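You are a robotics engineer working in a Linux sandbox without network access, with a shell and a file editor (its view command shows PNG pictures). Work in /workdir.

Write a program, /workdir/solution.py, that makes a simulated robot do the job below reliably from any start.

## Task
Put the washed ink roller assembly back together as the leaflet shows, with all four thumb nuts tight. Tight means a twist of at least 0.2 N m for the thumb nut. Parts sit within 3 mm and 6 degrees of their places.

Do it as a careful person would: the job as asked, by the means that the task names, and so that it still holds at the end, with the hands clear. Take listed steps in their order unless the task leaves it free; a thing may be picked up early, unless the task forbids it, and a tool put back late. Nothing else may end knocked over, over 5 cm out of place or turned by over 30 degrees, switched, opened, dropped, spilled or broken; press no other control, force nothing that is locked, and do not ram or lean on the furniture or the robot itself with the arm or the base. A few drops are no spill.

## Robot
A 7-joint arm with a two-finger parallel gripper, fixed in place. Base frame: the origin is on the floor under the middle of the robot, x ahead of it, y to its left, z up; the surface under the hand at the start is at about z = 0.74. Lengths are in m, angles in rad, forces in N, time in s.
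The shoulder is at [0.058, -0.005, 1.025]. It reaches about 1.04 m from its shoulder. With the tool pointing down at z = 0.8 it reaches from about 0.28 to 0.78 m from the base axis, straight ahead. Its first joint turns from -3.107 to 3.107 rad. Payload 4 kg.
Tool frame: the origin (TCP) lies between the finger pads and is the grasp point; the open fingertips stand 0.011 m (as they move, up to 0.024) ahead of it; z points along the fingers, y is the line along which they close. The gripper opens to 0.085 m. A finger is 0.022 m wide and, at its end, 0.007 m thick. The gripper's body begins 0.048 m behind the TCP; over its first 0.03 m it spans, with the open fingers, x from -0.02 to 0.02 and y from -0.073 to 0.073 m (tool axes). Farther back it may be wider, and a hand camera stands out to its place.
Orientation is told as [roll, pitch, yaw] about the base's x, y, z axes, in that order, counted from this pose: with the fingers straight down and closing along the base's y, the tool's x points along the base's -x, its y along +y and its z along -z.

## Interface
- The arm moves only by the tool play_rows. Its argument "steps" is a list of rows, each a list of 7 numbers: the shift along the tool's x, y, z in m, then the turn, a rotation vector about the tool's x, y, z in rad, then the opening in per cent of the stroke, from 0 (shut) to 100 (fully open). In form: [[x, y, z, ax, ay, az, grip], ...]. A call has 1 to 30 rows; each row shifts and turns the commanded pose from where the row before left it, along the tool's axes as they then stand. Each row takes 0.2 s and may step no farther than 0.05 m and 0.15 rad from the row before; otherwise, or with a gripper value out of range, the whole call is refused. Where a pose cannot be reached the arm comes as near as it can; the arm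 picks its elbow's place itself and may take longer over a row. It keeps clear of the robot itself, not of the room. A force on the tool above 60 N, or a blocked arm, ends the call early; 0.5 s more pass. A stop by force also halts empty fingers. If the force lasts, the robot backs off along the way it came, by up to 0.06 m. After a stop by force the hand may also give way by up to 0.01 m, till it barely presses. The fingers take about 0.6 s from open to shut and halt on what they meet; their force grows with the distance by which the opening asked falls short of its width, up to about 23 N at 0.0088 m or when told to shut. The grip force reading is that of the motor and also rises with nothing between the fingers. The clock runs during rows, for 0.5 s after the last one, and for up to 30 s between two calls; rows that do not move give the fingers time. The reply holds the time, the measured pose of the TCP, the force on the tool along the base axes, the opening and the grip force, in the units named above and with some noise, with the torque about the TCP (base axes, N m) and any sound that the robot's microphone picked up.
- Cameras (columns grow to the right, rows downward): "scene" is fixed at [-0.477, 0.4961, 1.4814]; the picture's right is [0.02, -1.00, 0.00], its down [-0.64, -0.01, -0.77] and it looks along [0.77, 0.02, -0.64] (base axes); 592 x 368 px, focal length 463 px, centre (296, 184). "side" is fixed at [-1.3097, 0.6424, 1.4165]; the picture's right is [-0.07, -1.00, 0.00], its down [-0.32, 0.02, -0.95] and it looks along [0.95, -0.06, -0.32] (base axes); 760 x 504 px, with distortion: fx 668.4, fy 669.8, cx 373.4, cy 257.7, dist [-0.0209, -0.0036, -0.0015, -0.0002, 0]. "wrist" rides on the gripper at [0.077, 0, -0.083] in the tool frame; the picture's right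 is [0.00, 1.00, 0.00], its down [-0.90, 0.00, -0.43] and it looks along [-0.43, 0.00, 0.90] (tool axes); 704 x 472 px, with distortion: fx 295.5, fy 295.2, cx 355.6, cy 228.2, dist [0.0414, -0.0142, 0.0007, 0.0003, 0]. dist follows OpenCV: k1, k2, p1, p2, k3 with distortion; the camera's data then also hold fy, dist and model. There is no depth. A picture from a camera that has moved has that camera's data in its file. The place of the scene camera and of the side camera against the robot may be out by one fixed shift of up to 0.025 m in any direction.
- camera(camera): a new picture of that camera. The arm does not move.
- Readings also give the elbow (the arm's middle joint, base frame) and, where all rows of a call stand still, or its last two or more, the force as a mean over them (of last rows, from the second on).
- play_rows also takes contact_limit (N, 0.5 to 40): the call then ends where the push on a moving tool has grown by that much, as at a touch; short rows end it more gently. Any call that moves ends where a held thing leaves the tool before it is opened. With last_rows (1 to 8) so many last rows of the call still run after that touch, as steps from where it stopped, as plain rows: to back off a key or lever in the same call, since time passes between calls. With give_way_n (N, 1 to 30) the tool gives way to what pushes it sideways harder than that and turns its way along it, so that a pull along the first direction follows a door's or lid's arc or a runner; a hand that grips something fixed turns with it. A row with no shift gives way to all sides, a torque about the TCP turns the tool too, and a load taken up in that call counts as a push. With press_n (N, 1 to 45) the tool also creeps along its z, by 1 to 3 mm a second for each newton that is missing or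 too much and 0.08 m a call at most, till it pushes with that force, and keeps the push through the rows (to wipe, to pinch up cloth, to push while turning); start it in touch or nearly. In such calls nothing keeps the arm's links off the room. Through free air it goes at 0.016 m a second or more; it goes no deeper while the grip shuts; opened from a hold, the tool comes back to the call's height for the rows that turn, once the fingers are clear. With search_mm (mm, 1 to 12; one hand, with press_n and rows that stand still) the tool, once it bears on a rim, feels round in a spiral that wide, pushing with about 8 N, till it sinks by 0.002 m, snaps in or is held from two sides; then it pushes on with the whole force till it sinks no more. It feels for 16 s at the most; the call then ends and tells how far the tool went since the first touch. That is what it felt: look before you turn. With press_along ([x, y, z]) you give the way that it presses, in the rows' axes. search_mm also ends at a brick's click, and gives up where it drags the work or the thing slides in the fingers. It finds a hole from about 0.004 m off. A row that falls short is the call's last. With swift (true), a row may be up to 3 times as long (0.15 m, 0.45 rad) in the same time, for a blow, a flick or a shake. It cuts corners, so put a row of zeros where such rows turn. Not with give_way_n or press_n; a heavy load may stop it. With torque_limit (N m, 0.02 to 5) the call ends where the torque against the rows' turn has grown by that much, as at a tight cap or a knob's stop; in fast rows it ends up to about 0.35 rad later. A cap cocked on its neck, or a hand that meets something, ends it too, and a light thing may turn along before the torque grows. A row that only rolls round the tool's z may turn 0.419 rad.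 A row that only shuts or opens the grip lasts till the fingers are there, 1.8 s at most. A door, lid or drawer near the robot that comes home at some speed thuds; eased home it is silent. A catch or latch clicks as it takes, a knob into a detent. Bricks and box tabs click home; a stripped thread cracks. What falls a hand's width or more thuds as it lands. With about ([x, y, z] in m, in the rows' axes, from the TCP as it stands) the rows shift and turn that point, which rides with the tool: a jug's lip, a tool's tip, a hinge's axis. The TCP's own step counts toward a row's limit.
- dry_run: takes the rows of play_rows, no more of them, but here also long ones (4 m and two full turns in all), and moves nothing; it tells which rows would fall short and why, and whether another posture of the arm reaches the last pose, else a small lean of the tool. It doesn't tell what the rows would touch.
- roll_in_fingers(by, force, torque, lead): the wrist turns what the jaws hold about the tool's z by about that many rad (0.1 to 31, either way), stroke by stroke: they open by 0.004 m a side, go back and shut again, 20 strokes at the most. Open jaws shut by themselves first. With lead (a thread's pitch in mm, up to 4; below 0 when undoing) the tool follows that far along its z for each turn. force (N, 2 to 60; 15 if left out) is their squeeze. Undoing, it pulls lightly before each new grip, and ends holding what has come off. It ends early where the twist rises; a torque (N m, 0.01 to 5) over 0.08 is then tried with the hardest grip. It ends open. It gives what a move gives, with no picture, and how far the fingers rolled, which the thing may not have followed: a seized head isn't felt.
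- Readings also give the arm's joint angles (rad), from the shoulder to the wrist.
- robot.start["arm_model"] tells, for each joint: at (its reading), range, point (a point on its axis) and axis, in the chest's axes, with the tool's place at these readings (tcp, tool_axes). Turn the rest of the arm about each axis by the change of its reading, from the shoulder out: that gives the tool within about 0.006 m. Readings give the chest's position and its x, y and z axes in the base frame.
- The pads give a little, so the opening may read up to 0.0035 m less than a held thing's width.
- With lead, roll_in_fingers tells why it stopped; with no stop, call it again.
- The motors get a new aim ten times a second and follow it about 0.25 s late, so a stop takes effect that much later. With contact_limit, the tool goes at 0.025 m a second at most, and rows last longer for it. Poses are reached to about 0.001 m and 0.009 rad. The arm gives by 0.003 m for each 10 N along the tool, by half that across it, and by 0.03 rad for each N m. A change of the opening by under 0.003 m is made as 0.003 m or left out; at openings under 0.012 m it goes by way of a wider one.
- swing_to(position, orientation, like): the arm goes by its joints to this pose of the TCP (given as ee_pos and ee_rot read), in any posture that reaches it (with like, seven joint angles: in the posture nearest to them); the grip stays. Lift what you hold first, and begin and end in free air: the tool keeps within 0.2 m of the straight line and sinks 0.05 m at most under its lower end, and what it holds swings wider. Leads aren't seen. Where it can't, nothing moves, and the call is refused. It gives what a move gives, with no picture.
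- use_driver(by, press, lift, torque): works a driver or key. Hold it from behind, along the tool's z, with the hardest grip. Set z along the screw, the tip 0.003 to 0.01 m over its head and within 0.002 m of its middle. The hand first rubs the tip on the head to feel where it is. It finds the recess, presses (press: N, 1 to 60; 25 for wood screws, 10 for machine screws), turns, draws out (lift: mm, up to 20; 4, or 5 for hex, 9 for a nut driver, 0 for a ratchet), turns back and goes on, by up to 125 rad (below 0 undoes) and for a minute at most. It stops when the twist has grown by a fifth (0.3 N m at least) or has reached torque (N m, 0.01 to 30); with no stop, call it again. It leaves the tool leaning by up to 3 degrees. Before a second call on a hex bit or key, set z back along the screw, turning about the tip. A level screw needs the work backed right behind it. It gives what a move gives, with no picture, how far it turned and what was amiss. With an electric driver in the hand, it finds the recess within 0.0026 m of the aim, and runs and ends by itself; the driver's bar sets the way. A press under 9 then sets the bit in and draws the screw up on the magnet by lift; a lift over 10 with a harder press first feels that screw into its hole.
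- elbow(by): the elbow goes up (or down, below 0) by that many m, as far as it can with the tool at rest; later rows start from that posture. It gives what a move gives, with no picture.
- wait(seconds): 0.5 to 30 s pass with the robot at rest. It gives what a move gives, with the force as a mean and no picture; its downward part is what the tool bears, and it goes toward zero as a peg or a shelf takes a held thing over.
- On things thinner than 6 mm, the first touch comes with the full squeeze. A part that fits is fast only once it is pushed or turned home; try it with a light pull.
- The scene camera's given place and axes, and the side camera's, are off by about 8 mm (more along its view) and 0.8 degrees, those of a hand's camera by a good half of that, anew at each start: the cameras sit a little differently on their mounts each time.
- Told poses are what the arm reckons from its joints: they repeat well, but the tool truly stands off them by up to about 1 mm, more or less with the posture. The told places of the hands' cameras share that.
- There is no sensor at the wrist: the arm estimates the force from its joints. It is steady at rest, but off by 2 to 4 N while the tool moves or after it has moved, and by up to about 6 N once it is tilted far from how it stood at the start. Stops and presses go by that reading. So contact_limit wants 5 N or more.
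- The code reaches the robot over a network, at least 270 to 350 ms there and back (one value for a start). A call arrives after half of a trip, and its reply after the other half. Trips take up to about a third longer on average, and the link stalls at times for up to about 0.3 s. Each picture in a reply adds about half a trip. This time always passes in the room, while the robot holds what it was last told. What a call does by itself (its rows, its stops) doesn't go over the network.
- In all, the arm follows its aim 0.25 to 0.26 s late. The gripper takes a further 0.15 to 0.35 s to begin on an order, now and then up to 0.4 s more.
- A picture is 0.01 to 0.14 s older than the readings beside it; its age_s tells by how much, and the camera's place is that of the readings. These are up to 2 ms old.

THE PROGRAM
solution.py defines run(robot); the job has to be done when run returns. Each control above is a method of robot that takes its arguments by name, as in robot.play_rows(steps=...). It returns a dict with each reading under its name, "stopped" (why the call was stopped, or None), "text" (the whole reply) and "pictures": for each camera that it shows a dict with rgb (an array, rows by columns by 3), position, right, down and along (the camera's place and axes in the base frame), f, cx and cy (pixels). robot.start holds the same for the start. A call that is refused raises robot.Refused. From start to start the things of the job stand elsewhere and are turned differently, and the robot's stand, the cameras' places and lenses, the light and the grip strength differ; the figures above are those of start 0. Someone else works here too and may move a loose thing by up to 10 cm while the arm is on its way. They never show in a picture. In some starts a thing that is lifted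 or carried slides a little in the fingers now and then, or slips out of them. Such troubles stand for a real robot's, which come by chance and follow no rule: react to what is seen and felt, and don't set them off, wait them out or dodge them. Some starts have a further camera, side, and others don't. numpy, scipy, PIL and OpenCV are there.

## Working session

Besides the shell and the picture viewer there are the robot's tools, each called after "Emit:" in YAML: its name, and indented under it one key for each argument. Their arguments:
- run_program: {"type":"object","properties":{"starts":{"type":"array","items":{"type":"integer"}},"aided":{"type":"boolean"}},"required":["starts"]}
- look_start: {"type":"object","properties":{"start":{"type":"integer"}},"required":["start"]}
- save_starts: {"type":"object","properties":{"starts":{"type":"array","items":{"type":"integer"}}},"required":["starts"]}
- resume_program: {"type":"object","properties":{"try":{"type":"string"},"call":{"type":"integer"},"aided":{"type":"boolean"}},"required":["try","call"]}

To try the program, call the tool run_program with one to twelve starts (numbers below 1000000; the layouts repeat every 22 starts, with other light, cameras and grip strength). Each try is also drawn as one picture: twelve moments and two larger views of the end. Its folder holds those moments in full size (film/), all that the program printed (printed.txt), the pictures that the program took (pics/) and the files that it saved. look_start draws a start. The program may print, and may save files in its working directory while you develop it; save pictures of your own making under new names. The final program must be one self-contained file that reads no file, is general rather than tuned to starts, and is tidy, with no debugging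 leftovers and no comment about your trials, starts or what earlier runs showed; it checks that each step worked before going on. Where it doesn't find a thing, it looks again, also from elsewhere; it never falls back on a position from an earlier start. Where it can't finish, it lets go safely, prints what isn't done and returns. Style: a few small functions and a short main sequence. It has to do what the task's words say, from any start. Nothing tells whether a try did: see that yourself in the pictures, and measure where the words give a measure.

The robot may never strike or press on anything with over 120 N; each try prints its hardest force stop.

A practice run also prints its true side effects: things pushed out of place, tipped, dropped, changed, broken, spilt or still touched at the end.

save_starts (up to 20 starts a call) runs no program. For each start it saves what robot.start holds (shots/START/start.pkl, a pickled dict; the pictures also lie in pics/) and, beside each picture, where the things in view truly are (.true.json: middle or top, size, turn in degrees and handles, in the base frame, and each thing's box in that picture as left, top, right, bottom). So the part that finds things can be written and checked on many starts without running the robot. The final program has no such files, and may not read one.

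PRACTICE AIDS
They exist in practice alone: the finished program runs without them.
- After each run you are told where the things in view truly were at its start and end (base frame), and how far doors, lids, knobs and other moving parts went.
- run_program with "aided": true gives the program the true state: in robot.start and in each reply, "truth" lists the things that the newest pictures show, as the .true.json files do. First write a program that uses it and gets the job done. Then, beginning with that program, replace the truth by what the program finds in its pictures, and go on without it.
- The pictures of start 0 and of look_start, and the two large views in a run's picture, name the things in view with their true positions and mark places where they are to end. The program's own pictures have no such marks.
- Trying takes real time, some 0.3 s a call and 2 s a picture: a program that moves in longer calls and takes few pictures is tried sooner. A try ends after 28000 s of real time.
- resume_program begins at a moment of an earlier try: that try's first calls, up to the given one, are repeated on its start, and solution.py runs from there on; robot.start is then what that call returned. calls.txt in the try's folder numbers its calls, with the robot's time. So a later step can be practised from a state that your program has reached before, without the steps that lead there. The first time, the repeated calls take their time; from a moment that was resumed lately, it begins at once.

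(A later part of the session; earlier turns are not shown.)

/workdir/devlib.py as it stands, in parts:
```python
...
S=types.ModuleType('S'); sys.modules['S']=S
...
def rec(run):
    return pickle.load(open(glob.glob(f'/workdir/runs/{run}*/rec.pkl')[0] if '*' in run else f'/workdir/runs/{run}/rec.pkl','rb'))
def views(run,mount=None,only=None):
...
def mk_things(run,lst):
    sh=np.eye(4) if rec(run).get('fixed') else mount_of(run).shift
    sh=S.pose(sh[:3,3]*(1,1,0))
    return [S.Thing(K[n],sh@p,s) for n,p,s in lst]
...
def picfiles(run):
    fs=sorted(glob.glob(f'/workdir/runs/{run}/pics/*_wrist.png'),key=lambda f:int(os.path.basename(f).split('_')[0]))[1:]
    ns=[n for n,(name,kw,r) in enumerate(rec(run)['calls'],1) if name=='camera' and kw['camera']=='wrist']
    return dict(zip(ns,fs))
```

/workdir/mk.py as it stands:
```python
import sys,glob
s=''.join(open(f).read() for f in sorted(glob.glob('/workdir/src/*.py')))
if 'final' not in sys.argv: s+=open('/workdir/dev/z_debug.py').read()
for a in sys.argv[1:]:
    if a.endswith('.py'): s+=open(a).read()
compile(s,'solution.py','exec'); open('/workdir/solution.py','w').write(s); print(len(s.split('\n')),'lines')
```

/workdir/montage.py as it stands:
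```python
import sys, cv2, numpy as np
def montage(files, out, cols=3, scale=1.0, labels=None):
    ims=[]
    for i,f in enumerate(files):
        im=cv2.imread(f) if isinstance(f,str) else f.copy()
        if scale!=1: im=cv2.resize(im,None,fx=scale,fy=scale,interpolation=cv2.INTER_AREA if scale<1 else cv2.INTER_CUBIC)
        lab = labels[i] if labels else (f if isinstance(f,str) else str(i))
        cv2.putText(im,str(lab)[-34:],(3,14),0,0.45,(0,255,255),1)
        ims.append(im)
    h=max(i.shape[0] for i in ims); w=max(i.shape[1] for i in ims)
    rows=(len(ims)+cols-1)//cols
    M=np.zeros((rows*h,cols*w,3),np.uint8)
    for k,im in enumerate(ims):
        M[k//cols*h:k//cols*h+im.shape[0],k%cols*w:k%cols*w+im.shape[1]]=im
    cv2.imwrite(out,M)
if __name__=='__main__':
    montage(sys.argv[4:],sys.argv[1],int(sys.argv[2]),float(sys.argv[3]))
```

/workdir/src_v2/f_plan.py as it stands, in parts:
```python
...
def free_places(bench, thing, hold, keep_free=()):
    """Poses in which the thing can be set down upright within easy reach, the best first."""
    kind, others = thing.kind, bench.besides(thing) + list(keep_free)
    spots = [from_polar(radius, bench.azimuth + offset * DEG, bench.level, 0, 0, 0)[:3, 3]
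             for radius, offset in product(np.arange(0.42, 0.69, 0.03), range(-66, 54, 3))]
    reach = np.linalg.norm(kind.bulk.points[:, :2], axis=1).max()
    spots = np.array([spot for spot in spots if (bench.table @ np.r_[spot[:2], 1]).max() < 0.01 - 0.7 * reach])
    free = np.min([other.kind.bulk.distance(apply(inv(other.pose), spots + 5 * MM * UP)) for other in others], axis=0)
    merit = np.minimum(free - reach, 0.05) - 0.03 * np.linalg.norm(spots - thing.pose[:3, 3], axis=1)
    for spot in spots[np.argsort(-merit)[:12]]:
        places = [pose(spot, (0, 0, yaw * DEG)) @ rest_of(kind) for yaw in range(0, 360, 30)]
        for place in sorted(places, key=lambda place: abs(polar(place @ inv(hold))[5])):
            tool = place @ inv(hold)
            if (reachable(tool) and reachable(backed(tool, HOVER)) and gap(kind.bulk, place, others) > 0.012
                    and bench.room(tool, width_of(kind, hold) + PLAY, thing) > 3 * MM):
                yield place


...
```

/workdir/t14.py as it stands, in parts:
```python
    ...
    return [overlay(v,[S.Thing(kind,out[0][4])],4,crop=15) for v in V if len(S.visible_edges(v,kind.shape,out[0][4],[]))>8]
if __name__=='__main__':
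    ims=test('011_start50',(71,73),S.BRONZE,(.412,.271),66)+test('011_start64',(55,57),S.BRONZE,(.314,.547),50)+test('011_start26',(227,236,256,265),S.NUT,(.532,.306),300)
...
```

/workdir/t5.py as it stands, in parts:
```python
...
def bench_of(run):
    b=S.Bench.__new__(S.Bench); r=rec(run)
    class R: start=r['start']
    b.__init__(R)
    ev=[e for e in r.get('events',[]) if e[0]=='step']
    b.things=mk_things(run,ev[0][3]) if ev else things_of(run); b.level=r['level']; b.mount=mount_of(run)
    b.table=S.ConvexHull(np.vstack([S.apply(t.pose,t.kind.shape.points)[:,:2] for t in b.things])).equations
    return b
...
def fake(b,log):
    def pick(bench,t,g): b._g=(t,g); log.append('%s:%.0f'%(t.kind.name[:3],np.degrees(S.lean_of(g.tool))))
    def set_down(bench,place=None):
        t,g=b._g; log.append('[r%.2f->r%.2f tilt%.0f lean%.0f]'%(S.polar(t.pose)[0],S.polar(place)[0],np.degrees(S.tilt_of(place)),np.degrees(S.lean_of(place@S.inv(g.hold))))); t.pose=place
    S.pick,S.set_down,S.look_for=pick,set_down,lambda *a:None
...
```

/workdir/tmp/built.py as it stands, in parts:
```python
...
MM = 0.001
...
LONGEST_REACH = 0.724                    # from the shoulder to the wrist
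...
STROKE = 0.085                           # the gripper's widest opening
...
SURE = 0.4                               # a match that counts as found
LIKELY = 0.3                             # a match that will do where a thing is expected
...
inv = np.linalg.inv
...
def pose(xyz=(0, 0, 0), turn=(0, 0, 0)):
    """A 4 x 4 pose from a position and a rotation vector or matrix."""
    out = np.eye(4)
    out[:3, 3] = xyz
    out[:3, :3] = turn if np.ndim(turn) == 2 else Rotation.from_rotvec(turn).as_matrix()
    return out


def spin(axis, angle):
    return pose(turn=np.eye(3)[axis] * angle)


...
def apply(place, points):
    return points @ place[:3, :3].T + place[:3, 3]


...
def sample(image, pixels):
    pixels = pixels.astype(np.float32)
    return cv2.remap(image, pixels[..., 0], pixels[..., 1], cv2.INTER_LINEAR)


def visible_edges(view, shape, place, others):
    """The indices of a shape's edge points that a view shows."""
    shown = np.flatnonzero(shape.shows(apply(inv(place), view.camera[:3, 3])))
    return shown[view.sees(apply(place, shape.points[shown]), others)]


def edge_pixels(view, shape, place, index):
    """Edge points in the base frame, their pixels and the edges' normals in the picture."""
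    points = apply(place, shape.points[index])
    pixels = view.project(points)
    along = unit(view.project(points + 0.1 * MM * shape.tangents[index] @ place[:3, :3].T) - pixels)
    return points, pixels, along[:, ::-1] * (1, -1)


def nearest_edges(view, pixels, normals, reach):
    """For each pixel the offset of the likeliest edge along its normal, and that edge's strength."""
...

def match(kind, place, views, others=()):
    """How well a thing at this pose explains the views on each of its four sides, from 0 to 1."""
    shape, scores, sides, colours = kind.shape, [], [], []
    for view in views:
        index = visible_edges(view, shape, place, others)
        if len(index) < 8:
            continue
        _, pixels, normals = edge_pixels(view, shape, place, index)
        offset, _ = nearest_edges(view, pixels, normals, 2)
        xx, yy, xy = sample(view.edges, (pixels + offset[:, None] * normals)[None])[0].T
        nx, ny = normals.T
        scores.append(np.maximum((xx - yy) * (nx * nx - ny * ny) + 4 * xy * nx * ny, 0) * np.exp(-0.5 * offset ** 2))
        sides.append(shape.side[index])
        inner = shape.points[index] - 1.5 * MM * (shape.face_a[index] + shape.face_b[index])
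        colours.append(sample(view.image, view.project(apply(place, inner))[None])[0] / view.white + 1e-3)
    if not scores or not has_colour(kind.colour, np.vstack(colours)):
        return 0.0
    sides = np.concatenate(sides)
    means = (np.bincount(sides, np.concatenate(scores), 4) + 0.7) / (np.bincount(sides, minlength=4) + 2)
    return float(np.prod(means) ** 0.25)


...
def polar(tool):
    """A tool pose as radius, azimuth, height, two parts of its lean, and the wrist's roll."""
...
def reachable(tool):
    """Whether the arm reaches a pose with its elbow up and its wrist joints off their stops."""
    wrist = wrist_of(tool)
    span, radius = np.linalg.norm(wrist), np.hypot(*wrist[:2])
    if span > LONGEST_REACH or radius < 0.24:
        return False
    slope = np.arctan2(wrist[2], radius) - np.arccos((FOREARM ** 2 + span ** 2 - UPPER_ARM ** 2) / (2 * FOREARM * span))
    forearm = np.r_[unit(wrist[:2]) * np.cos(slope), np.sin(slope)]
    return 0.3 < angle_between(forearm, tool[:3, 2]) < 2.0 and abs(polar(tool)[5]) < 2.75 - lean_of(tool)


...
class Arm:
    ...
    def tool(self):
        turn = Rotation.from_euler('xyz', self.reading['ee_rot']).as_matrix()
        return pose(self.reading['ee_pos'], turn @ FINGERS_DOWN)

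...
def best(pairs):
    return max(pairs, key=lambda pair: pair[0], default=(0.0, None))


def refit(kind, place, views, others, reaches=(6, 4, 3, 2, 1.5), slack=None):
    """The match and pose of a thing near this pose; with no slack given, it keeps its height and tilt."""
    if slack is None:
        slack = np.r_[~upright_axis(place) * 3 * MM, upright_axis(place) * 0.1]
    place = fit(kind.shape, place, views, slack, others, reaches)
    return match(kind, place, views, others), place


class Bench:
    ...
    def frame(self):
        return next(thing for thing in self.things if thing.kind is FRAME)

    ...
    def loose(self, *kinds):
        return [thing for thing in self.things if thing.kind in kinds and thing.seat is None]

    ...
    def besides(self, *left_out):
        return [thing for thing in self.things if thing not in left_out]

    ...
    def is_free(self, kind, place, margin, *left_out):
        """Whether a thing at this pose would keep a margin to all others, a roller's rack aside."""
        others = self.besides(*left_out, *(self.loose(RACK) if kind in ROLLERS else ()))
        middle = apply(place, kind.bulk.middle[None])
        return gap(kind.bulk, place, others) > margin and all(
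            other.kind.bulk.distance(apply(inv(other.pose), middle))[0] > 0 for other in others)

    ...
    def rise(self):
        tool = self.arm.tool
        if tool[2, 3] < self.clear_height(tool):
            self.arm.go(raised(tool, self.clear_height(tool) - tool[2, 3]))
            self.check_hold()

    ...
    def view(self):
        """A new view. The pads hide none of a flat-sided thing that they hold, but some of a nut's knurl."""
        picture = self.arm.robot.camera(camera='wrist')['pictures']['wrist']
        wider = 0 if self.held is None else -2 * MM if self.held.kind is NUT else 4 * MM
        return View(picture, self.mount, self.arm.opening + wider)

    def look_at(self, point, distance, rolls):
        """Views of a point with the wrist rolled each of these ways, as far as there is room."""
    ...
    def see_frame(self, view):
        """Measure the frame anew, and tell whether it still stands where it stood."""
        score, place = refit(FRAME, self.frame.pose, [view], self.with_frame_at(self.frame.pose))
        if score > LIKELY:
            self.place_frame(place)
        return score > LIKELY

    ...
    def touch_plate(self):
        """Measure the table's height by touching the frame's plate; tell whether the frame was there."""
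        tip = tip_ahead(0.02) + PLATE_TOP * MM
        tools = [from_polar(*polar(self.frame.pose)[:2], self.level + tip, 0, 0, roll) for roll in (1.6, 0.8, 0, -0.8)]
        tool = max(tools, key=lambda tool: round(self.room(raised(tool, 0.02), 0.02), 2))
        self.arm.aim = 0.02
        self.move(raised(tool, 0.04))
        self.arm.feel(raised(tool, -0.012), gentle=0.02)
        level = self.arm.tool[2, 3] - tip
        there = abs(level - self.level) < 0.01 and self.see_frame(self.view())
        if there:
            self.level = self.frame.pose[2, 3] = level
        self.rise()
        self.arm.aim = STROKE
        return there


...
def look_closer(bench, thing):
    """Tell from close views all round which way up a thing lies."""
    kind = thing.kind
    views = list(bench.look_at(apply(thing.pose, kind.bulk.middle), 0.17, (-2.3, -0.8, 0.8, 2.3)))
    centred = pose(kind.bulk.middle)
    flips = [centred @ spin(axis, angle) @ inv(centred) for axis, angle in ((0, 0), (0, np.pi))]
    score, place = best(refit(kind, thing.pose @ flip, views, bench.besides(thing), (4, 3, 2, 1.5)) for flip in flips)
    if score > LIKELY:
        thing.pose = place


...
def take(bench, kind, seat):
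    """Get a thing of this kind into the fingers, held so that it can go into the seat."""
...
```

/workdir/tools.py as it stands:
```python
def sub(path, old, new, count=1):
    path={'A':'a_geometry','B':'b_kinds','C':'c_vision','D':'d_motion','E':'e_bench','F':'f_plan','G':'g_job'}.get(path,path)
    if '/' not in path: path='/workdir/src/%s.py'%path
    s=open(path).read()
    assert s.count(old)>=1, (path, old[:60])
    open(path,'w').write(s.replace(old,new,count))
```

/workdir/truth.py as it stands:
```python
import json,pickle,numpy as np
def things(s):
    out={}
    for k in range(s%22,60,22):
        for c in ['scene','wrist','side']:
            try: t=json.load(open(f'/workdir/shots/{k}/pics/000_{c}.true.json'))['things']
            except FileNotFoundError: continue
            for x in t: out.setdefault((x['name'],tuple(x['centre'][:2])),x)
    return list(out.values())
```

View /workdir/tmp/a.png

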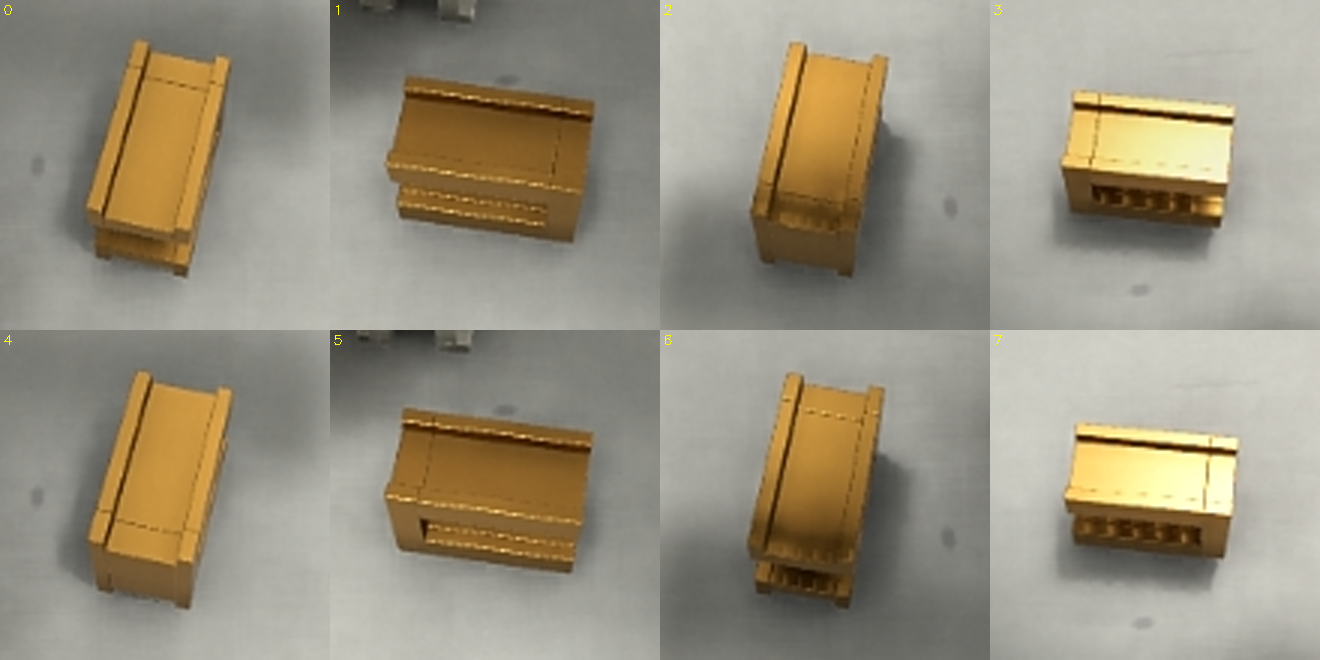

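```bash
cd /workdir; cat > t16.py <<'E'
from devlib import *
import re
def edge_scores(view,shape,place,index):
    _,pixels,normals=S.edge_pixels(view,shape,place,index)
    offset,_=S.nearest_edges(view,pixels,normals,2)
    xx,yy,xy=S.sample(view.edges,(pixels+offset[:,None]*normals)[None])[0].T; nx,ny=normals.T
    return np.maximum((xx-yy)*(nx*nx-ny*ny)+4*xy*nx*ny,0)*np.exp(-0.5*offset**2)
def cases(run):
    R=rec(run); n=0; out=[]; pend=[]
    ev=[e for e in R['events'] if e[0]=='step']
    for l in open(f'runs/{run}/trace.txt'):
        if l[0].isdigit(): n=int(l.split()[0])
        elif '# closer' in l:
            e=next((e for e in ev if e[1]>=n),None)
            if e is None: continue
            cams=[k for k in picfiles(run) if k<=n][-4:]
            V=list(views(run,only=cams).values())
            name=' '.join(l.split()[2:4]); T=mk_things(run,e[3]); c=V[-1].tool[:3,3]
            t=min((t for t in T if t.kind.name==name),key=lambda t:np.linalg.norm(t.pose[:2,3]-c[:2]))
            out.append((n,t,[x for x in T if x is not t],V,l.strip()))
    return out
if __name__=='__main__':
  for run in sys.argv[1:]:
    for n,t,others,V,l in cases(run):
        if 'nut' in l and n>460: continue
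        k=t.kind; c=S.pose(k.bulk.middle); flip=c@S.spin(0,np.pi)@S.inv(c)
        own=np.linalg.norm(k.shape.points[:,None]-S.apply(flip,k.shape.points)[None],axis=2).min(1)>0.0015
        res=[]
        for P in (t.pose,t.pose@flip):
            s=[]
            for v in V:
                i=S.visible_edges(v,k.shape,P,others); i=i[own[i]]
                if len(i): s+=list(edge_scores(v,k.shape,P,i))
            res.append('%.2f(%d)'%(np.mean(s),len(s)))
        print(run,n,res,l[9:75])
E
python t16.py 016_start1 016_start8 016_start16; python -c "
from devlib import *
print([t for t in rec('016_start8')['calls'][194][2]['truth'] if 'bronze' in t['name']])"
```

```text
016_start1 81 ['0.68(136)', '0.05(71)'] bronze bearing [0.532, 0.447] tilt 0 [0. 0. 1.] TRUE base[-0.2  0.
016_start1 106 ['0.62(175)', '0.04(175)'] nylon bearing [0.436, 0.306] tilt 90 [-0.9  0.3  0. ] TRUE base[ 0
016_start8 72 ['nan(0)', 'nan(0)'] bronze bearing [0.243, 0.215] tilt 92 [ 0.5  0.9 -0. ] TRUE base[-
016_start8 126 ['0.72(178)', '0.11(178)'] nylon bearing [0.598, 0.45] tilt 90 [ 0.9 -0.5 -0. ] TRUE base[ 0.
016_start8 170 ['0.61(84)', '0.19(85)'] bronze bearing [0.657, 0.608] tilt 90 [-0. -1. -0.] TRUE base[-0.4
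016_start8 195 ['0.31(69)', '0.64(69)'] bronze bearing [0.611, 0.611] tilt 90 [-0.5  0.9 -0. ] TRUE base[-
016_start8 222 ['0.73(69)', '0.32(69)'] bronze bearing [0.63, 0.554] tilt 90 [-0.5  0.9 -0. ] TRUE base[-0
016_start8 249 ['0.39(69)', '0.66(69)'] bronze bearing [0.607, 0.613] tilt 90 [-0.5  0.9 -0. ] TRUE base[-
016_start8 276 ['0.72(69)', '0.36(69)'] bronze bearing [0.63, 0.557] tilt 90 [-0.5  0.9 -0. ] TRUE base[-0
016_start8 303 ['0.38(69)', '0.70(69)'] bronze bearing [0.617, 0.618] tilt 90 [-0.5  0.9 -0. ] TRUE base[ 
016_start8 330 ['0.69(69)', '0.30(69)'] bronze bearing [0.651, 0.563] tilt 90 [-0.5  0.9 -0. ] TRUE base[ 
016_start8 357 ['0.72(69)', '0.37(69)'] bronze bearing [0.615, 0.612] tilt 90 [ 0.5 -0.9 -0. ] TRUE base[-
016_start8 382 ['0.77(124)', '0.34(66)'] bronze bearing [0.728, 0.67] tilt 0 [-0.  0.  1.] TRUE base[-0.3  
016_start8 418 ['0.67(265)', '0.35(157)'] thumb nut [0.698, 0.5] tilt 180 [-0.  0. -1.] TRUE base[-0.4 -0.1 
016_start8 427 ['0.49(156)', '0.21(268)'] thumb nut [0.466, 0.258] tilt 0 [0. 0. 1.] TRUE base[ 0.1 -0.8  0.
016_start8 452 ['0.65(269)', '0.35(157)'] thumb nut [0.681, 0.485] tilt 180 [ 0. -0. -1.]
016_start8 928 ['0.76(312)', 'nan(0)'] drip pan [0.662, 0.594] tilt 0 [-0. -0.  1.]
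[{'name': 'bronze bearing', 'centre': [0.271, 0.456, 0.761], 'size': [0.019, 0.026, 0.036], 'yaw': -76.0, 'tilt': 48, 'foot_top_z': [0.739, 0.783]}, {'name': 'bronze bearing', 'centre': [0.025, 0.583, 0.758], 'size': [0.019, 0.026, 0.036], 'yaw': 129.0, 'tilt': 0, 'foot_top_z': [0.74, 0.776]}, {'name': 'bronze bearing', 'centre': [0.105, 0.448, 0.753], 'size': [0.019, 0.026, 0.036], 'yaw': 30.0, 'tilt': 90, 'foot_top_z': [0.74, 0.766]}, {'name': 'bronze bearing', 'centre': [0.041, 0.518, 0.758], 'size': [0.019, 0.026, 0.036], 'yaw': -122.0, 'tilt': 0, 'foot_top_z': [0.74, 0.776]}]
numpy/_core/fromnumeric.py:3860: RuntimeWarning: Mean of empty slice.
  return _methods._mean(a, axis=axis, dtype=dtype,
numpy/_core/_methods.py:144: RuntimeWarning: invalid value encountered in scalar divide
  ret = ret.dtype.type(ret / rcount)
Traceback (most recent call last):
  File "/workdir/t16.py", line 24, in <module>
    for n,t,others,V,l in cases(run):
                          ~~~~~^^^^^
  File "/workdir/t16.py", line 9, in cases
    R=rec(run); n=0; out=[]; pend=[]
  File "/workdir/devlib.py", line 37, in rec
    return pickle.load(open(glob.glob(f'/workdir/runs/{run}*/rec.pkl')[0] if '*' in run else f'/workdir/runs/{run}/rec.pkl','rb'))
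                       ~~~~^^^^^^^^^^^^^^^^^^^^^^^^^^^^^^^^^^^^^^^^^^^^^^^^^^^^^^^^^^^^^^^^^^^^^^^^^^^^^^^^^^^^^^^^^^^^^^^^^^^^^^
FileNotFoundError: [Errno 2] No such file or directory: '/workdir/runs/016_start16/rec.pkl'
```

```bash
cd /workdir; cp -r src src_v3; python - <<'E'
from tools import sub
sub('C','''def match(kind, place, views, others=()):
    """How well a thing at this pose explains the views on each of its four sides, from 0 to 1."""
    shape, scores, sides, colours = kind.shape, [], [], []
    for view in views:
        index = visible_edges(view, shape, place, others)
        if len(index) < 8:
            continue
        _, pixels, normals = edge_pixels(view, shape, place, index)
        offset, _ = nearest_edges(view, pixels, normals, 2)
        xx, yy, xy = sample(view.edges, (pixels + offset[:, None] * normals)[None])[0].T
        nx, ny = normals.T
        scores.append(np.maximum((xx - yy) * (nx * nx - ny * ny) + 4 * xy * nx * ny, 0) * np.exp(-0.5 * offset ** 2))
        sides.append(shape.side[index])
''','''def edge_scores(view, shape, place, index):
    """How well each of these edge points meets an edge that runs the same way, from 0 to 1."""
    _, pixels, normals = edge_pixels(view, shape, place, index)
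    offset, _ = nearest_edges(view, pixels, normals, 2)
    xx, yy, xy = sample(view.edges, (pixels + offset[:, None] * normals)[None])[0].T
    nx, ny = normals.T
    return np.maximum((xx - yy) * (nx * nx - ny * ny) + 4 * xy * nx * ny, 0) * np.exp(-0.5 * offset ** 2)


def right_way_round(kind, place, views, others):
    """This pose or the one turned end for end, judged by the edges in which the two differ."""
    shape, centred = kind.shape, pose(kind.bulk.middle)
    flip = centred @ spin(0, np.pi) @ inv(centred)
    telling = np.linalg.norm(shape.points[:, None] - apply(flip, shape.points), axis=2).min(1) > 1.5 * MM

    def merit(way):
        seen = [(view, visible_edges(view, shape, way, others)) for view in views]
        scores = [edge_scores(view, shape, way, index)[telling[index]] for view, index in seen if len(index)]
        return np.concatenate([[SURE] * 4, *scores]).mean()

    return max((place, place @ flip), key=merit)


def match(kind, place, views, others=()):
    """How well a thing at this pose explains the views on each of its four sides, from 0 to 1."""
    shape, scores, sides, colours = kind.shape, [], [], []
    for view in views:
        index = visible_edges(view, shape, place, others)
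        if len(index) < 8:
            continue
        scores.append(edge_scores(view, shape, place, index))
        sides.append(shape.side[index])
''')
sub('E','''    kind = thing.kind
    views = list(bench.look_at(apply(thing.pose, kind.bulk.middle), 0.17, (-2.3, -0.8, 0.8, 2.3)))
    centred = pose(kind.bulk.middle)
    flips = [centred @ spin(axis, angle) @ inv(centred) for axis, angle in ((0, 0), (0, np.pi))]
    score, place = best(refit(kind, thing.pose @ flip, views, bench.besides(thing), (4, 3, 2, 1.5)) for flip in flips)
    if score > LIKELY:
        thing.pose = place
''','''    kind, others = thing.kind, bench.besides(thing)
    views = list(bench.look_at(apply(thing.pose, kind.bulk.middle), 0.17, (-2.3, -0.8, 0.8, 2.3)))
    thing.pose = right_way_round(kind, refit(kind, thing.pose, views, others, (4, 3, 2, 1.5))[1], views, others)
''')
sub('D','''    """Whether the arm reaches a pose with its elbow up and its wrist joints off their stops."""''','''    """Whether the arm reaches a pose with its elbow up, its joints off their stops and clear of its mast."""''')
sub('D','''    if span > LONGEST_REACH or radius < 0.24:''','''    if span > LONGEST_REACH or radius + 2 * min(wrist[0], 0) < 0.24:''')
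sub('E','''        level = self.arm.tool[2, 3] - tip
        there = abs(level - self.level) < 0.01 and self.see_frame(self.view())
        if there:
            self.level = self.frame.pose[2, 3] = level
        self.rise()
        self.arm.aim = STROKE
        return there
''','''        level = self.arm.tool[2, 3] - tip
        self.rise()
        self.arm.aim = STROKE
        there = abs(level - self.level) < 0.01 and self.see_frame(self.view())
        if there:
            self.level = self.frame.pose[2, 3] = level
        return there
''')
E
cat > t17.py <<'E'
from t5 import *
rng=np.random.default_rng(1)
names=sys.argv[1].split(','); 
for run in sys.argv[2:]:
  for name in names:
    kind=next(k for k in S.KINDS if k.name.startswith(name)); seat=next(s for k,s in S.STEPS if k is kind)
    for li,lie in enumerate(kind.lies):
        if li==0: continue
        b=bench_of(run); log=[]; fake(b,log); t=b.loose(kind)[rng.integers(len(b.loose(kind)))]
        for _ in range(100):
            p=S.pose(np.r_[t.pose[:2,3]+rng.normal(0,.03,2),b.level],(0,0,rng.uniform(0,6.3)))@lie
            if b.is_free(kind,p,0.001,t): break
        t.pose=p; t0=time.time()
        try: S.take(b,kind,seat); res='ok'
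        except S.Trouble as e: res='FAIL '+str(e)
        print(run,name,li,'r%.2f'%S.polar(p)[0],res,' '.join(log)[:170],'t%.0f'%(time.time()-t0),flush=True)
E
ls runs | tr '\n' ' '; python t17.py bronze,thumb 016_start8 016_start1
```

```text
003_start0 004_start0 005_start0 006_start13 006_start17 006_start2 006_start20 007_start13 007_start2 007_start20 007_start6 008_start25 008_start6 009_start44 009_start57 009_start64 010_start44 010_start50 010_start57 010_start64 011_start26 011_start33 011_start44 011_start50 011_start57 011_start64 012_start57 013_start57 014_start57 015_start57 016_start1 016_start16 016_start8 016_start8 bronze 1 r0.57 ok bro:0 [r0.57->r0.65 tilt90 lean0] bro:56 [r0.65->r0.66 tilt0 lean34] bro:0 t1
016_start8 bronze 2 r0.59 ok bro:32 [r0.59->r0.66 tilt0 lean58] bro:0 t0
016_start8 bronze 3 r0.57 ok bro:0 [r0.57->r0.65 tilt90 lean0] bro:56 [r0.65->r0.66 tilt0 lean34] bro:0 t1
016_start8 bronze 4 r0.50 ok bro:32 [r0.50->r0.63 tilt0 lean58] bro:0 t0
016_start8 bronze 5 r0.54 ok bro:56 [r0.54->r0.66 tilt90 lean34] bro:32 [r0.66->r0.66 tilt0 lean58] bro:0 t1
Still running in the background as job /tmp/bash_jobs.1000/d8d4588cb06d (pid 4818).
```

```bash
cd /workdir; kill -- -$(cat /tmp/bash_jobs.1000/d8d4588cb06d/pid); python mk.py
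```

```text
1506 lines
```

Emit:
run_program:
  starts: [66,67,69,71,73,75,76,78]
  aided: true

```text
start 66: the program ran to its end; ended at 2 s after 2 calls; force stops 0; side effects: none; picture: runs/017_start66/film.png
truly, at the start (base frame, m): roller frame middle [0.38, 0.454, 0.789], turned -33.0 degrees; drip pan middle [0.258, 0.356, 0.748], turned -57.0 degrees; bronze bearing middle [0.351, 0.262, 0.758], turned 16.0 degrees; bronze bearing middle [0.073, 0.602, 0.758], turned 10.0 degrees; nylon bearing middle [0.262, 0.623, 0.758], turned 57.0 degrees; nylon bearing middle [0.309, 0.596, 0.758], turned -155.0 degrees; bronze bearing middle [0.056, 0.76, 0.758], turned -19.0 degrees; bronze bearing middle [0.11, 0.491, 0.758], turned 49.0 degrees; rubber roller middle [0.547, 0.302, 0.769], turned -48.0 degrees; copper roller middle [0.603, 0.353, 0.769], turned -48.0 degrees; rubber roller middle [0.491, 0.252, 0.769], turned -48.0 degrees; keeper bar middle [0.218, 0.829, 0.745], turned -175.0 degrees; keeper bar middle [0.184, 0.601, 0.745], turned 66.0 degrees; thumb nut middle [0.058, 0.544, 0.747], turned -116.0 degrees; thumb nut middle [-0.011, 0.629, 0.747], turned -30.0 degrees; thumb nut middle [0.708, 0.252, 0.747], turned 72.0 degrees
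truly, at the end (base frame, m): roller frame middle [0.38, 0.454, 0.789], turned -33.0 degrees; drip pan middle [0.258, 0.356, 0.748], turned -57.0 degrees; bronze bearing middle [0.351, 0.262, 0.758], turned 16.0 degrees; bronze bearing middle [0.073, 0.602, 0.758], turned 10.0 degrees; nylon bearing middle [0.262, 0.623, 0.758], turned 57.0 degrees; nylon bearing middle [0.309, 0.596, 0.758], turned -155.0 degrees; bronze bearing middle [0.056, 0.76, 0.758], turned -19.0 degrees; bronze bearing middle [0.11, 0.491, 0.758], turned 49.0 degrees; rubber roller middle [0.547, 0.302, 0.769], turned -48.0 degrees; copper roller middle [0.603, 0.353, 0.769], turned -48.0 degrees; rubber roller middle [0.491, 0.252, 0.769], turned -48.0 degrees; keeper bar middle [0.218, 0.829, 0.745], turned -175.0 degrees; keeper bar middle [0.184, 0.601, 0.745], turned 66.0 degrees; thumb nut middle [0.058, 0.544, 0.747], turned -116.0 degrees; thumb nut middle [-0.011, 0.629, 0.747], turned -30.0 degrees; thumb nut middle [0.708, 0.252, 0.747], turned 72.0 degrees
Stopped, as swing_to was refused: it found no way there; nothing moved. Not fitted: drip pan, bronze bearing, bronze bearing, bronze bearing, bronze bearing, nylon bearing, nylon bearing, rubber roller, rubber roller, copper roller, keeper bar, keeper bar, thumb nut, thumb nut, thumb nut, thumb nut.
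things 0 clock 2 cpu 0 rss 92

start 67: the program ran to its end; ended at 1868 s after 752 calls; force stops 0; side effects: none; picture: runs/017_start67/film.png
truly, at the start (base frame, m): roller frame middle [0.325, 0.434, 0.789], turned -43.0 degrees; drip pan middle [0.296, 0.236, 0.748], turned -149.0 degrees; bronze bearing middle [0.175, 0.313, 0.758], turned -54.0 degrees; bronze bearing middle [0.243, 0.549, 0.758], turned -5.0 degrees; nylon bearing middle [0.181, 0.418, 0.758], turned -95.0 degrees; nylon bearing middle [0.126, 0.572, 0.758], turned 174.0 degrees; bronze bearing middle [0.143, 0.388, 0.758], turned -90.0 degrees; bronze bearing middle [0.186, 0.575, 0.758], turned 40.0 degrees; rubber roller middle [0.48, 0.193, 0.769], turned -55.0 degrees; copper roller middle [0.542, 0.236, 0.769], turned -55.0 degrees; rubber roller middle [0.419, 0.15, 0.769], turned -55.0 degrees; keeper bar middle [0.055, 0.713, 0.745], turned -155.0 degrees; keeper bar middle [0.033, 0.574, 0.745], turned -136.0 degrees; thumb nut middle [-0.083, 0.661, 0.747], turned 82.0 degrees; thumb nut middle [-0.054, 0.553, 0.747], turned -37.0 degrees; thumb nut middle [0.535, 0.034, 0.747], turned 128.0 degrees
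truly, at the end (base frame, m): roller frame middle [0.318, 0.431, 0.789], turned -46.0 degrees; drip pan middle [0.317, 0.43, 0.762], turned -47.0 degrees; bronze bearing middle [0.289, 0.503, 0.799], turned -46.0 degrees; bronze bearing middle [0.389, 0.399, 0.799], turned -46.0 degrees; nylon bearing middle [0.368, 0.379, 0.799], turned -46.0 degrees; nylon bearing middle [0.269, 0.483, 0.799], turned 134.0 degrees; bronze bearing middle [0.347, 0.359, 0.799], turned -46.0 degrees; bronze bearing middle [0.248, 0.463, 0.799], turned -46.0 degrees; rubber roller middle [0.34, 0.451, 0.792], turned 134.0 degrees; copper roller middle [0.319, 0.431, 0.81], turned 134.0 degrees; rubber roller middle [0.297, 0.412, 0.792], turned 134.0 degrees; keeper bar middle [0.27, 0.483, 0.822], turned 134.0 degrees; keeper bar middle [0.368, 0.38, 0.822], turned 134.0 degrees; thumb nut middle [0.309, 0.522, 0.834], turned 29.0 degrees; thumb nut middle [0.408, 0.417, 0.835], turned -164.0 degrees; thumb nut middle [0.327, 0.34, 0.834], turned 128.0 degrees
the bronze bearing could not be gripped; trying again
the keeper bar slipped out of the fingers; trying again
the nut is not on its stud; trying again
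the nut is not on its stud; trying again
things 19 clock 1868 cpu 50 rss 336

start 69: the program ran to its end; ended at 1893 s after 826 calls; force stops 0; side effects: none; picture: runs/017_start69/film.png
truly, at the start (base frame, m): roller frame middle [0.582, 0.198, 0.789], turned 150.0 degrees; drip pan middle [0.512, 0.03, 0.748], turned -29.0 degrees; bronze bearing middle [0.22, 0.478, 0.758], turned -162.0 degrees; bronze bearing middle [0.308, 0.287, 0.758], turned -171.0 degrees; nylon bearing middle [0.418, 0.079, 0.758], turned 8.0 degrees; nylon bearing middle [0.444, 0.317, 0.758], turned -3.0 degrees; bronze bearing middle [0.383, 0.431, 0.758], turned 112.0 degrees; bronze bearing middle [0.346, 0.512, 0.758], turned -145.0 degrees; rubber roller middle [0.763, -0.02, 0.769], turned -39.0 degrees; copper roller middle [0.81, 0.038, 0.769], turned -39.0 degrees; rubber roller middle [0.716, -0.078, 0.769], turned -39.0 degrees; keeper bar middle [0.219, 0.341, 0.745], turned -86.0 degrees; keeper bar middle [0.47, 0.558, 0.745], turned -176.0 degrees; thumb nut middle [0.347, 0.393, 0.747], turned -9.0 degrees; thumb nut middle [0.399, 0.187, 0.747], turned 8.0 degrees; thumb nut middle [0.634, -0.109, 0.747], turned 164.0 degrees
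truly, at the end (base frame, m): roller frame middle [0.572, 0.21, 0.789], turned 145.0 degrees; drip pan middle [0.571, 0.21, 0.762], turned -37.0 degrees; bronze bearing middle [0.647, 0.192, 0.799], turned 145.0 degrees; bronze bearing middle [0.496, 0.227, 0.799], turned 145.0 degrees; nylon bearing middle [0.513, 0.251, 0.799], turned -35.0 degrees; nylon bearing middle [0.631, 0.168, 0.799], turned -36.0 degrees; bronze bearing middle [0.53, 0.274, 0.799], turned 145.0 degrees; bronze bearing middle [0.614, 0.144, 0.799], turned 145.0 degrees; rubber roller middle [0.556, 0.186, 0.792], turned -35.0 degrees; copper roller middle [0.573, 0.209, 0.81], turned -36.0 degrees; rubber roller middle [0.589, 0.233, 0.792], turned -35.0 degrees; keeper bar middle [0.63, 0.169, 0.822], turned -35.0 degrees; keeper bar middle [0.513, 0.251, 0.822], turned 145.0 degrees; thumb nut middle [0.545, 0.297, 0.834], turned -73.0 degrees; thumb nut middle [0.481, 0.206, 0.834], turned -32.0 degrees; thumb nut middle [0.598, 0.122, 0.834], turned 154.0 degrees
the nylon bearing could not be gripped; trying again
the nut is not on its stud; trying again
the nut is not on its stud; trying again
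the nut is not on its stud; trying again
the nut is not on its stud; trying again
the nut is not on its stud; trying again
things 19 clock 1893 cpu 52 rss 334

start 71: the program ran to its end; ended at 502 s after 201 calls; force stops 0; side effects: none; picture: runs/017_start71/film.png
truly, at the start (base frame, m): roller frame middle [0.373, 0.384, 0.789], turned -48.0 degrees; drip pan middle [0.212, 0.328, 0.748], turned 117.0 degrees; bronze bearing middle [0.158, 0.555, 0.758], turned 69.0 degrees; bronze bearing middle [0.198, 0.467, 0.758], turned -111.0 degrees; nylon bearing middle [0.055, 0.567, 0.758], turned 122.0 degrees; nylon bearing middle [0.114, 0.482, 0.758], turned -45.0 degrees; bronze bearing middle [0.311, 0.53, 0.758], turned -23.0 degrees; bronze bearing middle [0.216, 0.547, 0.758], turned -139.0 degrees; rubber roller middle [0.488, 0.182, 0.769], turned -51.0 degrees; copper roller middle [0.547, 0.229, 0.769], turned -51.0 degrees; rubber roller middle [0.43, 0.135, 0.769], turned -51.0 degrees; keeper bar middle [0.188, 0.73, 0.745], turned -39.0 degrees; keeper bar middle [0.321, 0.745, 0.745], turned 172.0 degrees; thumb nut middle [0.089, 0.52, 0.747], turned 162.0 degrees; thumb nut middle [0.152, 0.808, 0.747], turned -92.0 degrees; thumb nut middle [0.582, 0.328, 0.747], turned -155.0 degrees
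truly, at the end (base frame, m): roller frame middle [0.373, 0.384, 0.789], turned -48.0 degrees; drip pan middle [0.371, 0.384, 0.762], turned 132.0 degrees; bronze bearing middle [0.303, 0.419, 0.799], turned -48.0 degrees; bronze bearing middle [0.399, 0.312, 0.799], turned 132.0 degrees; nylon bearing middle [0.421, 0.331, 0.799], turned 132.0 degrees; nylon bearing middle [0.22, 0.546, 0.758], turned 61.0 degrees; bronze bearing middle [0.442, 0.351, 0.799], turned -48.0 degrees; bronze bearing middle [0.346, 0.457, 0.799], turned 132.0 degrees; rubber roller middle [0.488, 0.182, 0.769], turned -51.0 degrees; copper roller middle [0.547, 0.229, 0.769], turned -51.0 degrees; rubber roller middle [0.43, 0.135, 0.769], turned -51.0 degrees; keeper bar middle [0.188, 0.73, 0.745], turned -39.0 degrees; keeper bar middle [0.321, 0.745, 0.745], turned 172.0 degrees; thumb nut middle [0.089, 0.52, 0.747], turned 162.0 degrees; thumb nut middle [0.152, 0.808, 0.747], turned -92.0 degrees; thumb nut middle [0.582, 0.328, 0.747], turned -155.0 degrees
the bronze bearing slipped out of the fingers; trying again
the nylon bearing slipped out of the fingers; trying again
the arm stopped on its way: None; trying again
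the arm stopped on its way: None; trying again
the arm stopped on its way: None; trying again
the arm stopped on its way: None; trying again
the arm stopped on its way: None; trying again
the arm stopped on its way: None; trying again
the arm stopped on its way: None; trying again
the arm stopped on its way: None; trying again
the arm stopped on its way: None; trying again
Stopped, as the nylon bearing could not be fitted. Not fitted: nylon bearing, rubber roller, rubber roller, copper roller, keeper bar, keeper bar, thumb nut, thumb nut, thumb nut, thumb nut.
things 19 clock 502 cpu 64 rss 324

start 73: the program ran to its end; ended at 1827 s after 759 calls; force stops 0; side effects: none; picture: runs/017_start73/film.png
truly, at the start (base frame, m): roller frame middle [0.449, 0.452, 0.789], turned -44.0 degrees; drip pan middle [0.377, 0.299, 0.748], turned -163.0 degrees; bronze bearing middle [0.156, 0.581, 0.758], turned -72.0 degrees; bronze bearing middle [0.265, 0.447, 0.758], turned -90.0 degrees; nylon bearing middle [0.442, 0.611, 0.758], turned -111.0 degrees; nylon bearing middle [0.213, 0.618, 0.758], turned 61.0 degrees; bronze bearing middle [0.262, 0.568, 0.758], turned -28.0 degrees; bronze bearing middle [0.233, 0.484, 0.758], turned 111.0 degrees; rubber roller middle [0.561, 0.223, 0.769], turned -24.0 degrees; copper roller middle [0.592, 0.292, 0.769], turned -24.0 degrees; rubber roller middle [0.531, 0.155, 0.769], turned -24.0 degrees; keeper bar middle [0.044, 0.732, 0.745], turned -134.0 degrees; keeper bar middle [0.259, 0.775, 0.745], turned 122.0 degrees; thumb nut middle [0.328, 0.59, 0.747], turned 114.0 degrees; thumb nut middle [0.141, 0.518, 0.747], turned -20.0 degrees; thumb nut middle [0.647, 0.049, 0.747], turned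 78.0 degrees
truly, at the end (base frame, m): roller frame middle [0.45, 0.452, 0.789], turned -44.0 degrees; drip pan middle [0.45, 0.45, 0.762], turned -44.0 degrees; bronze bearing middle [0.522, 0.423, 0.799], turned -44.0 degrees; bronze bearing middle [0.378, 0.481, 0.799], turned -44.0 degrees; nylon bearing middle [0.398, 0.502, 0.799], turned -44.0 degrees; nylon bearing middle [0.502, 0.401, 0.799], turned -44.0 degrees; bronze bearing middle [0.482, 0.381, 0.799], turned -44.0 degrees; bronze bearing middle [0.418, 0.523, 0.799], turned 136.0 degrees; rubber roller middle [0.431, 0.43, 0.792], turned 136.0 degrees; copper roller middle [0.45, 0.452, 0.81], turned 136.0 degrees; rubber roller middle [0.472, 0.472, 0.792], turned 136.0 degrees; keeper bar middle [0.503, 0.402, 0.822], turned 136.0 degrees; keeper bar middle [0.398, 0.502, 0.822], turned 136.0 degrees; thumb nut middle [0.359, 0.462, 0.834], turned 65.0 degrees; thumb nut middle [0.437, 0.542, 0.834], turned -108.0 degrees; thumb nut middle [0.463, 0.361, 0.834], turned 78.0 degrees
the nut is not on its stud; trying again
the nut is not on its stud; trying again
the nut is not on its stud; trying again
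the thumb nut cannot reach its seat as it is held; trying again
things 19 clock 1827 cpu 48 rss 341

start 75: the program ran to its end; ended at 1750 s after 702 calls; force stops 0; side effects: none; picture: runs/017_start75/film.png
truly, at the start (base frame, m): roller frame middle [0.557, 0.122, 0.789], turned -83.0 degrees; drip pan middle [0.369, 0.054, 0.748], turned 67.0 degrees; bronze bearing middle [0.49, 0.364, 0.758], turned 0.0 degrees; bronze bearing middle [0.462, 0.558, 0.758], turned 77.0 degrees; nylon bearing middle [0.422, 0.305, 0.758], turned -23.0 degrees; nylon bearing middle [0.428, 0.361, 0.758], turned -176.0 degrees; bronze bearing middle [0.556, 0.555, 0.758], turned -48.0 degrees; bronze bearing middle [0.353, 0.392, 0.758], turned -95.0 degrees; rubber roller middle [0.51, -0.121, 0.769], turned -85.0 degrees; copper roller middle [0.585, -0.115, 0.769], turned -85.0 degrees; rubber roller middle [0.436, -0.127, 0.769], turned -85.0 degrees; keeper bar middle [0.618, 0.365, 0.745], turned 6.0 degrees; keeper bar middle [0.608, 0.47, 0.745], turned -94.0 degrees; thumb nut middle [0.434, 0.2, 0.747], turned 129.0 degrees; thumb nut middle [0.37, 0.301, 0.747], turned 170.0 degrees; thumb nut middle [0.703, -0.273, 0.747], turned -55.0 degrees
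truly, at the end (base frame, m): roller frame middle [0.553, 0.117, 0.789], turned -85.0 degrees; drip pan middle [0.553, 0.118, 0.762], turned 95.0 degrees; bronze bearing middle [0.589, 0.048, 0.799], turned -84.0 degrees; bronze bearing middle [0.517, 0.186, 0.799], turned 96.0 degrees; nylon bearing middle [0.56, 0.046, 0.799], turned -85.0 degrees; nylon bearing middle [0.546, 0.189, 0.799], turned 95.0 degrees; bronze bearing middle [0.575, 0.192, 0.799], turned -85.0 degrees; bronze bearing middle [0.532, 0.043, 0.799], turned -85.0 degrees; rubber roller middle [0.582, 0.121, 0.792], turned 96.0 degrees; copper roller middle [0.553, 0.119, 0.81], turned 95.0 degrees; rubber roller middle [0.525, 0.114, 0.792], turned 96.0 degrees; keeper bar middle [0.561, 0.045, 0.822], turned -84.0 degrees; keeper bar middle [0.547, 0.189, 0.822], turned -85.0 degrees; thumb nut middle [0.616, 0.051, 0.834], turned 69.0 degrees; thumb nut middle [0.505, 0.04, 0.834], turned 108.0 degrees; thumb nut middle [0.491, 0.183, 0.837], turned -131.0 degrees
things 19 clock 1750 cpu 44 rss 326

start 76: the program ran to its end; ended at 1861 s after 778 calls; force stops 0; side effects: none; picture: runs/017_start76/film.png
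truly, at the start (base frame, m): roller frame middle [0.547, 0.063, 0.789], turned 174.0 degrees; drip pan middle [0.382, 0.117, 0.748], turned 104.0 degrees; bronze bearing middle [0.601, 0.295, 0.758], turned -88.0 degrees; bronze bearing middle [0.649, 0.351, 0.758], turned 53.0 degrees; nylon bearing middle [0.526, 0.236, 0.758], turned -40.0 degrees; nylon bearing middle [0.431, 0.299, 0.758], turned 5.0 degrees; bronze bearing middle [0.582, 0.381, 0.758], turned -51.0 degrees; bronze bearing middle [0.413, 0.371, 0.758], turned -111.0 degrees; rubber roller middle [0.529, -0.138, 0.769], turned -83.0 degrees; copper roller middle [0.604, -0.129, 0.769], turned -83.0 degrees; rubber roller middle [0.455, -0.146, 0.769], turned -83.0 degrees; keeper bar middle [0.763, 0.393, 0.745], turned 90.0 degrees; keeper bar middle [0.413, 0.504, 0.745], turned 110.0 degrees; thumb nut middle [0.374, 0.299, 0.747], turned -79.0 degrees; thumb nut middle [0.48, 0.361, 0.747], turned 34.0 degrees; thumb nut middle [0.368, -0.167, 0.747], turned -89.0 degrees
truly, at the end (base frame, m): roller frame middle [0.547, 0.063, 0.789], turned 174.0 degrees; drip pan middle [0.548, 0.062, 0.762], turned -6.0 degrees; bronze bearing middle [0.472, 0.042, 0.799], turned -6.0 degrees; bronze bearing middle [0.479, 0.1, 0.799], turned 174.0 degrees; nylon bearing middle [0.475, 0.071, 0.799], turned -6.0 degrees; nylon bearing middle [0.619, 0.054, 0.799], turned -6.0 degrees; bronze bearing middle [0.616, 0.026, 0.799], turned -6.0 degrees; bronze bearing middle [0.622, 0.084, 0.799], turned -6.0 degrees; rubber roller middle [0.545, 0.034, 0.792], turned -6.0 degrees; copper roller middle [0.546, 0.063, 0.81], turned -7.0 degrees; rubber roller middle [0.55, 0.092, 0.792], turned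 -6.0 degrees; keeper bar middle [0.476, 0.07, 0.822], turned 174.0 degrees; keeper bar middle [0.619, 0.056, 0.822], turned 174.0 degrees; thumb nut middle [0.482, 0.127, 0.834], turned -118.0 degrees; thumb nut middle [0.612, -0.001, 0.834], turned -32.0 degrees; thumb nut middle [0.469, 0.015, 0.834], turned -97.0 degrees
the thumb nut cannot be reached; trying again
no thumb nut was found; trying again
no thumb nut was found; trying again
no thumb nut was found; trying again
no thumb nut was found; trying again
no thumb nut was found; trying again
no thumb nut was found; trying again
no thumb nut was found; trying again
Stopped, as the thumb nut could not be fitted. Not fitted: thumb nut.
things 18 clock 1861 cpu 710 rss 335

start 78: the simulator could not run this start; take another
```

```bash
cd /workdir; cat runs/017_start66/trace.txt | cut -c1-250 | head; python -c "
from devlib import *
r=rec('017_start66'); print(r['start']['joint angles'], r['start']['ee_pos'], r['start']['elbow']); print(r['calls'][0][1])"; echo; grep -n "Trouble in" runs/017_start71/trace.txt | head -5; grep "out of reach" runs/017_start71/trace.txt | head -3 | cut -c1-300
```

```text
1 swing_to REFUSED it found no way there; nothing moved
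   # == leave
2 play_rows 3  t2 [-0.0078  0.4456  1.0497] F [0.0, 0.0, 0.6] Mz 0.03 op 85.1 q3,7 -0.17 1.51 elb 1.42  
[1.682, 0.159, -0.044, 1.449, 0.007, 1.532, 1.415] [0.0028, 0.3763, 1.1191] [0.058, 0.067, 1.44]
{'position': [-0.0076260500233710365, 0.44488955636004374, 1.1], 'orientation': [0.0, 0.0, 0.1500552686829514], 'like': [1.7216479222727443, 0.3, 0, 1.4, 0, 1.4, 1.57]}

131:   # !! Trouble in insert the bronze bearing slipped out of the fingers
207:   # !! Trouble in insert the nylon bearing slipped out of the fingers
279:   # !! Trouble in find_again the arm stopped on its way: None
320:   # !! Trouble in pick the arm stopped on its way: None
323:   # !! Trouble in pick the arm stopped on its way: None
167 play_rows 23  t426 [0.183  0.5397 0.898 ] F [0.4, 0.6, 1.1] Mz -0.06 op 85.2 q3,7 -1.82 3.06 elb 1.12  ['out of reach, approached as far as the arm can: row 18 (row 18: joint 7 at its end (1 is at the shoulder); short by 0.004 m and 0.087 rad)']
193 play_rows 14  t493 [0.0719 0.5382 0.9421] F [-0.7, 0.4, 0.0] Mz -0.18 op 29.2 q3,7 -2.03 3.06 elb 1.10  ['out of reach, approached as far as the arm can: row 8 (row 8: joint 6, 7 at its end (1 is at the shoulder); short by 0.033 m and 0.07 rad)']
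194 play_rows 7  t494 [0.0724 0.5371 0.942 ] F [-1.5, 1.4, 1.2] Mz -0.26 op 29.2 q3,7 -2.03 3.06 elb 1.10  ['out of reach, approached as far as the arm can: row 1 (row 1: joint 6, 7 at its end (1 is at the shoulder); short by 0.031 m and 0.07 rad)']
```

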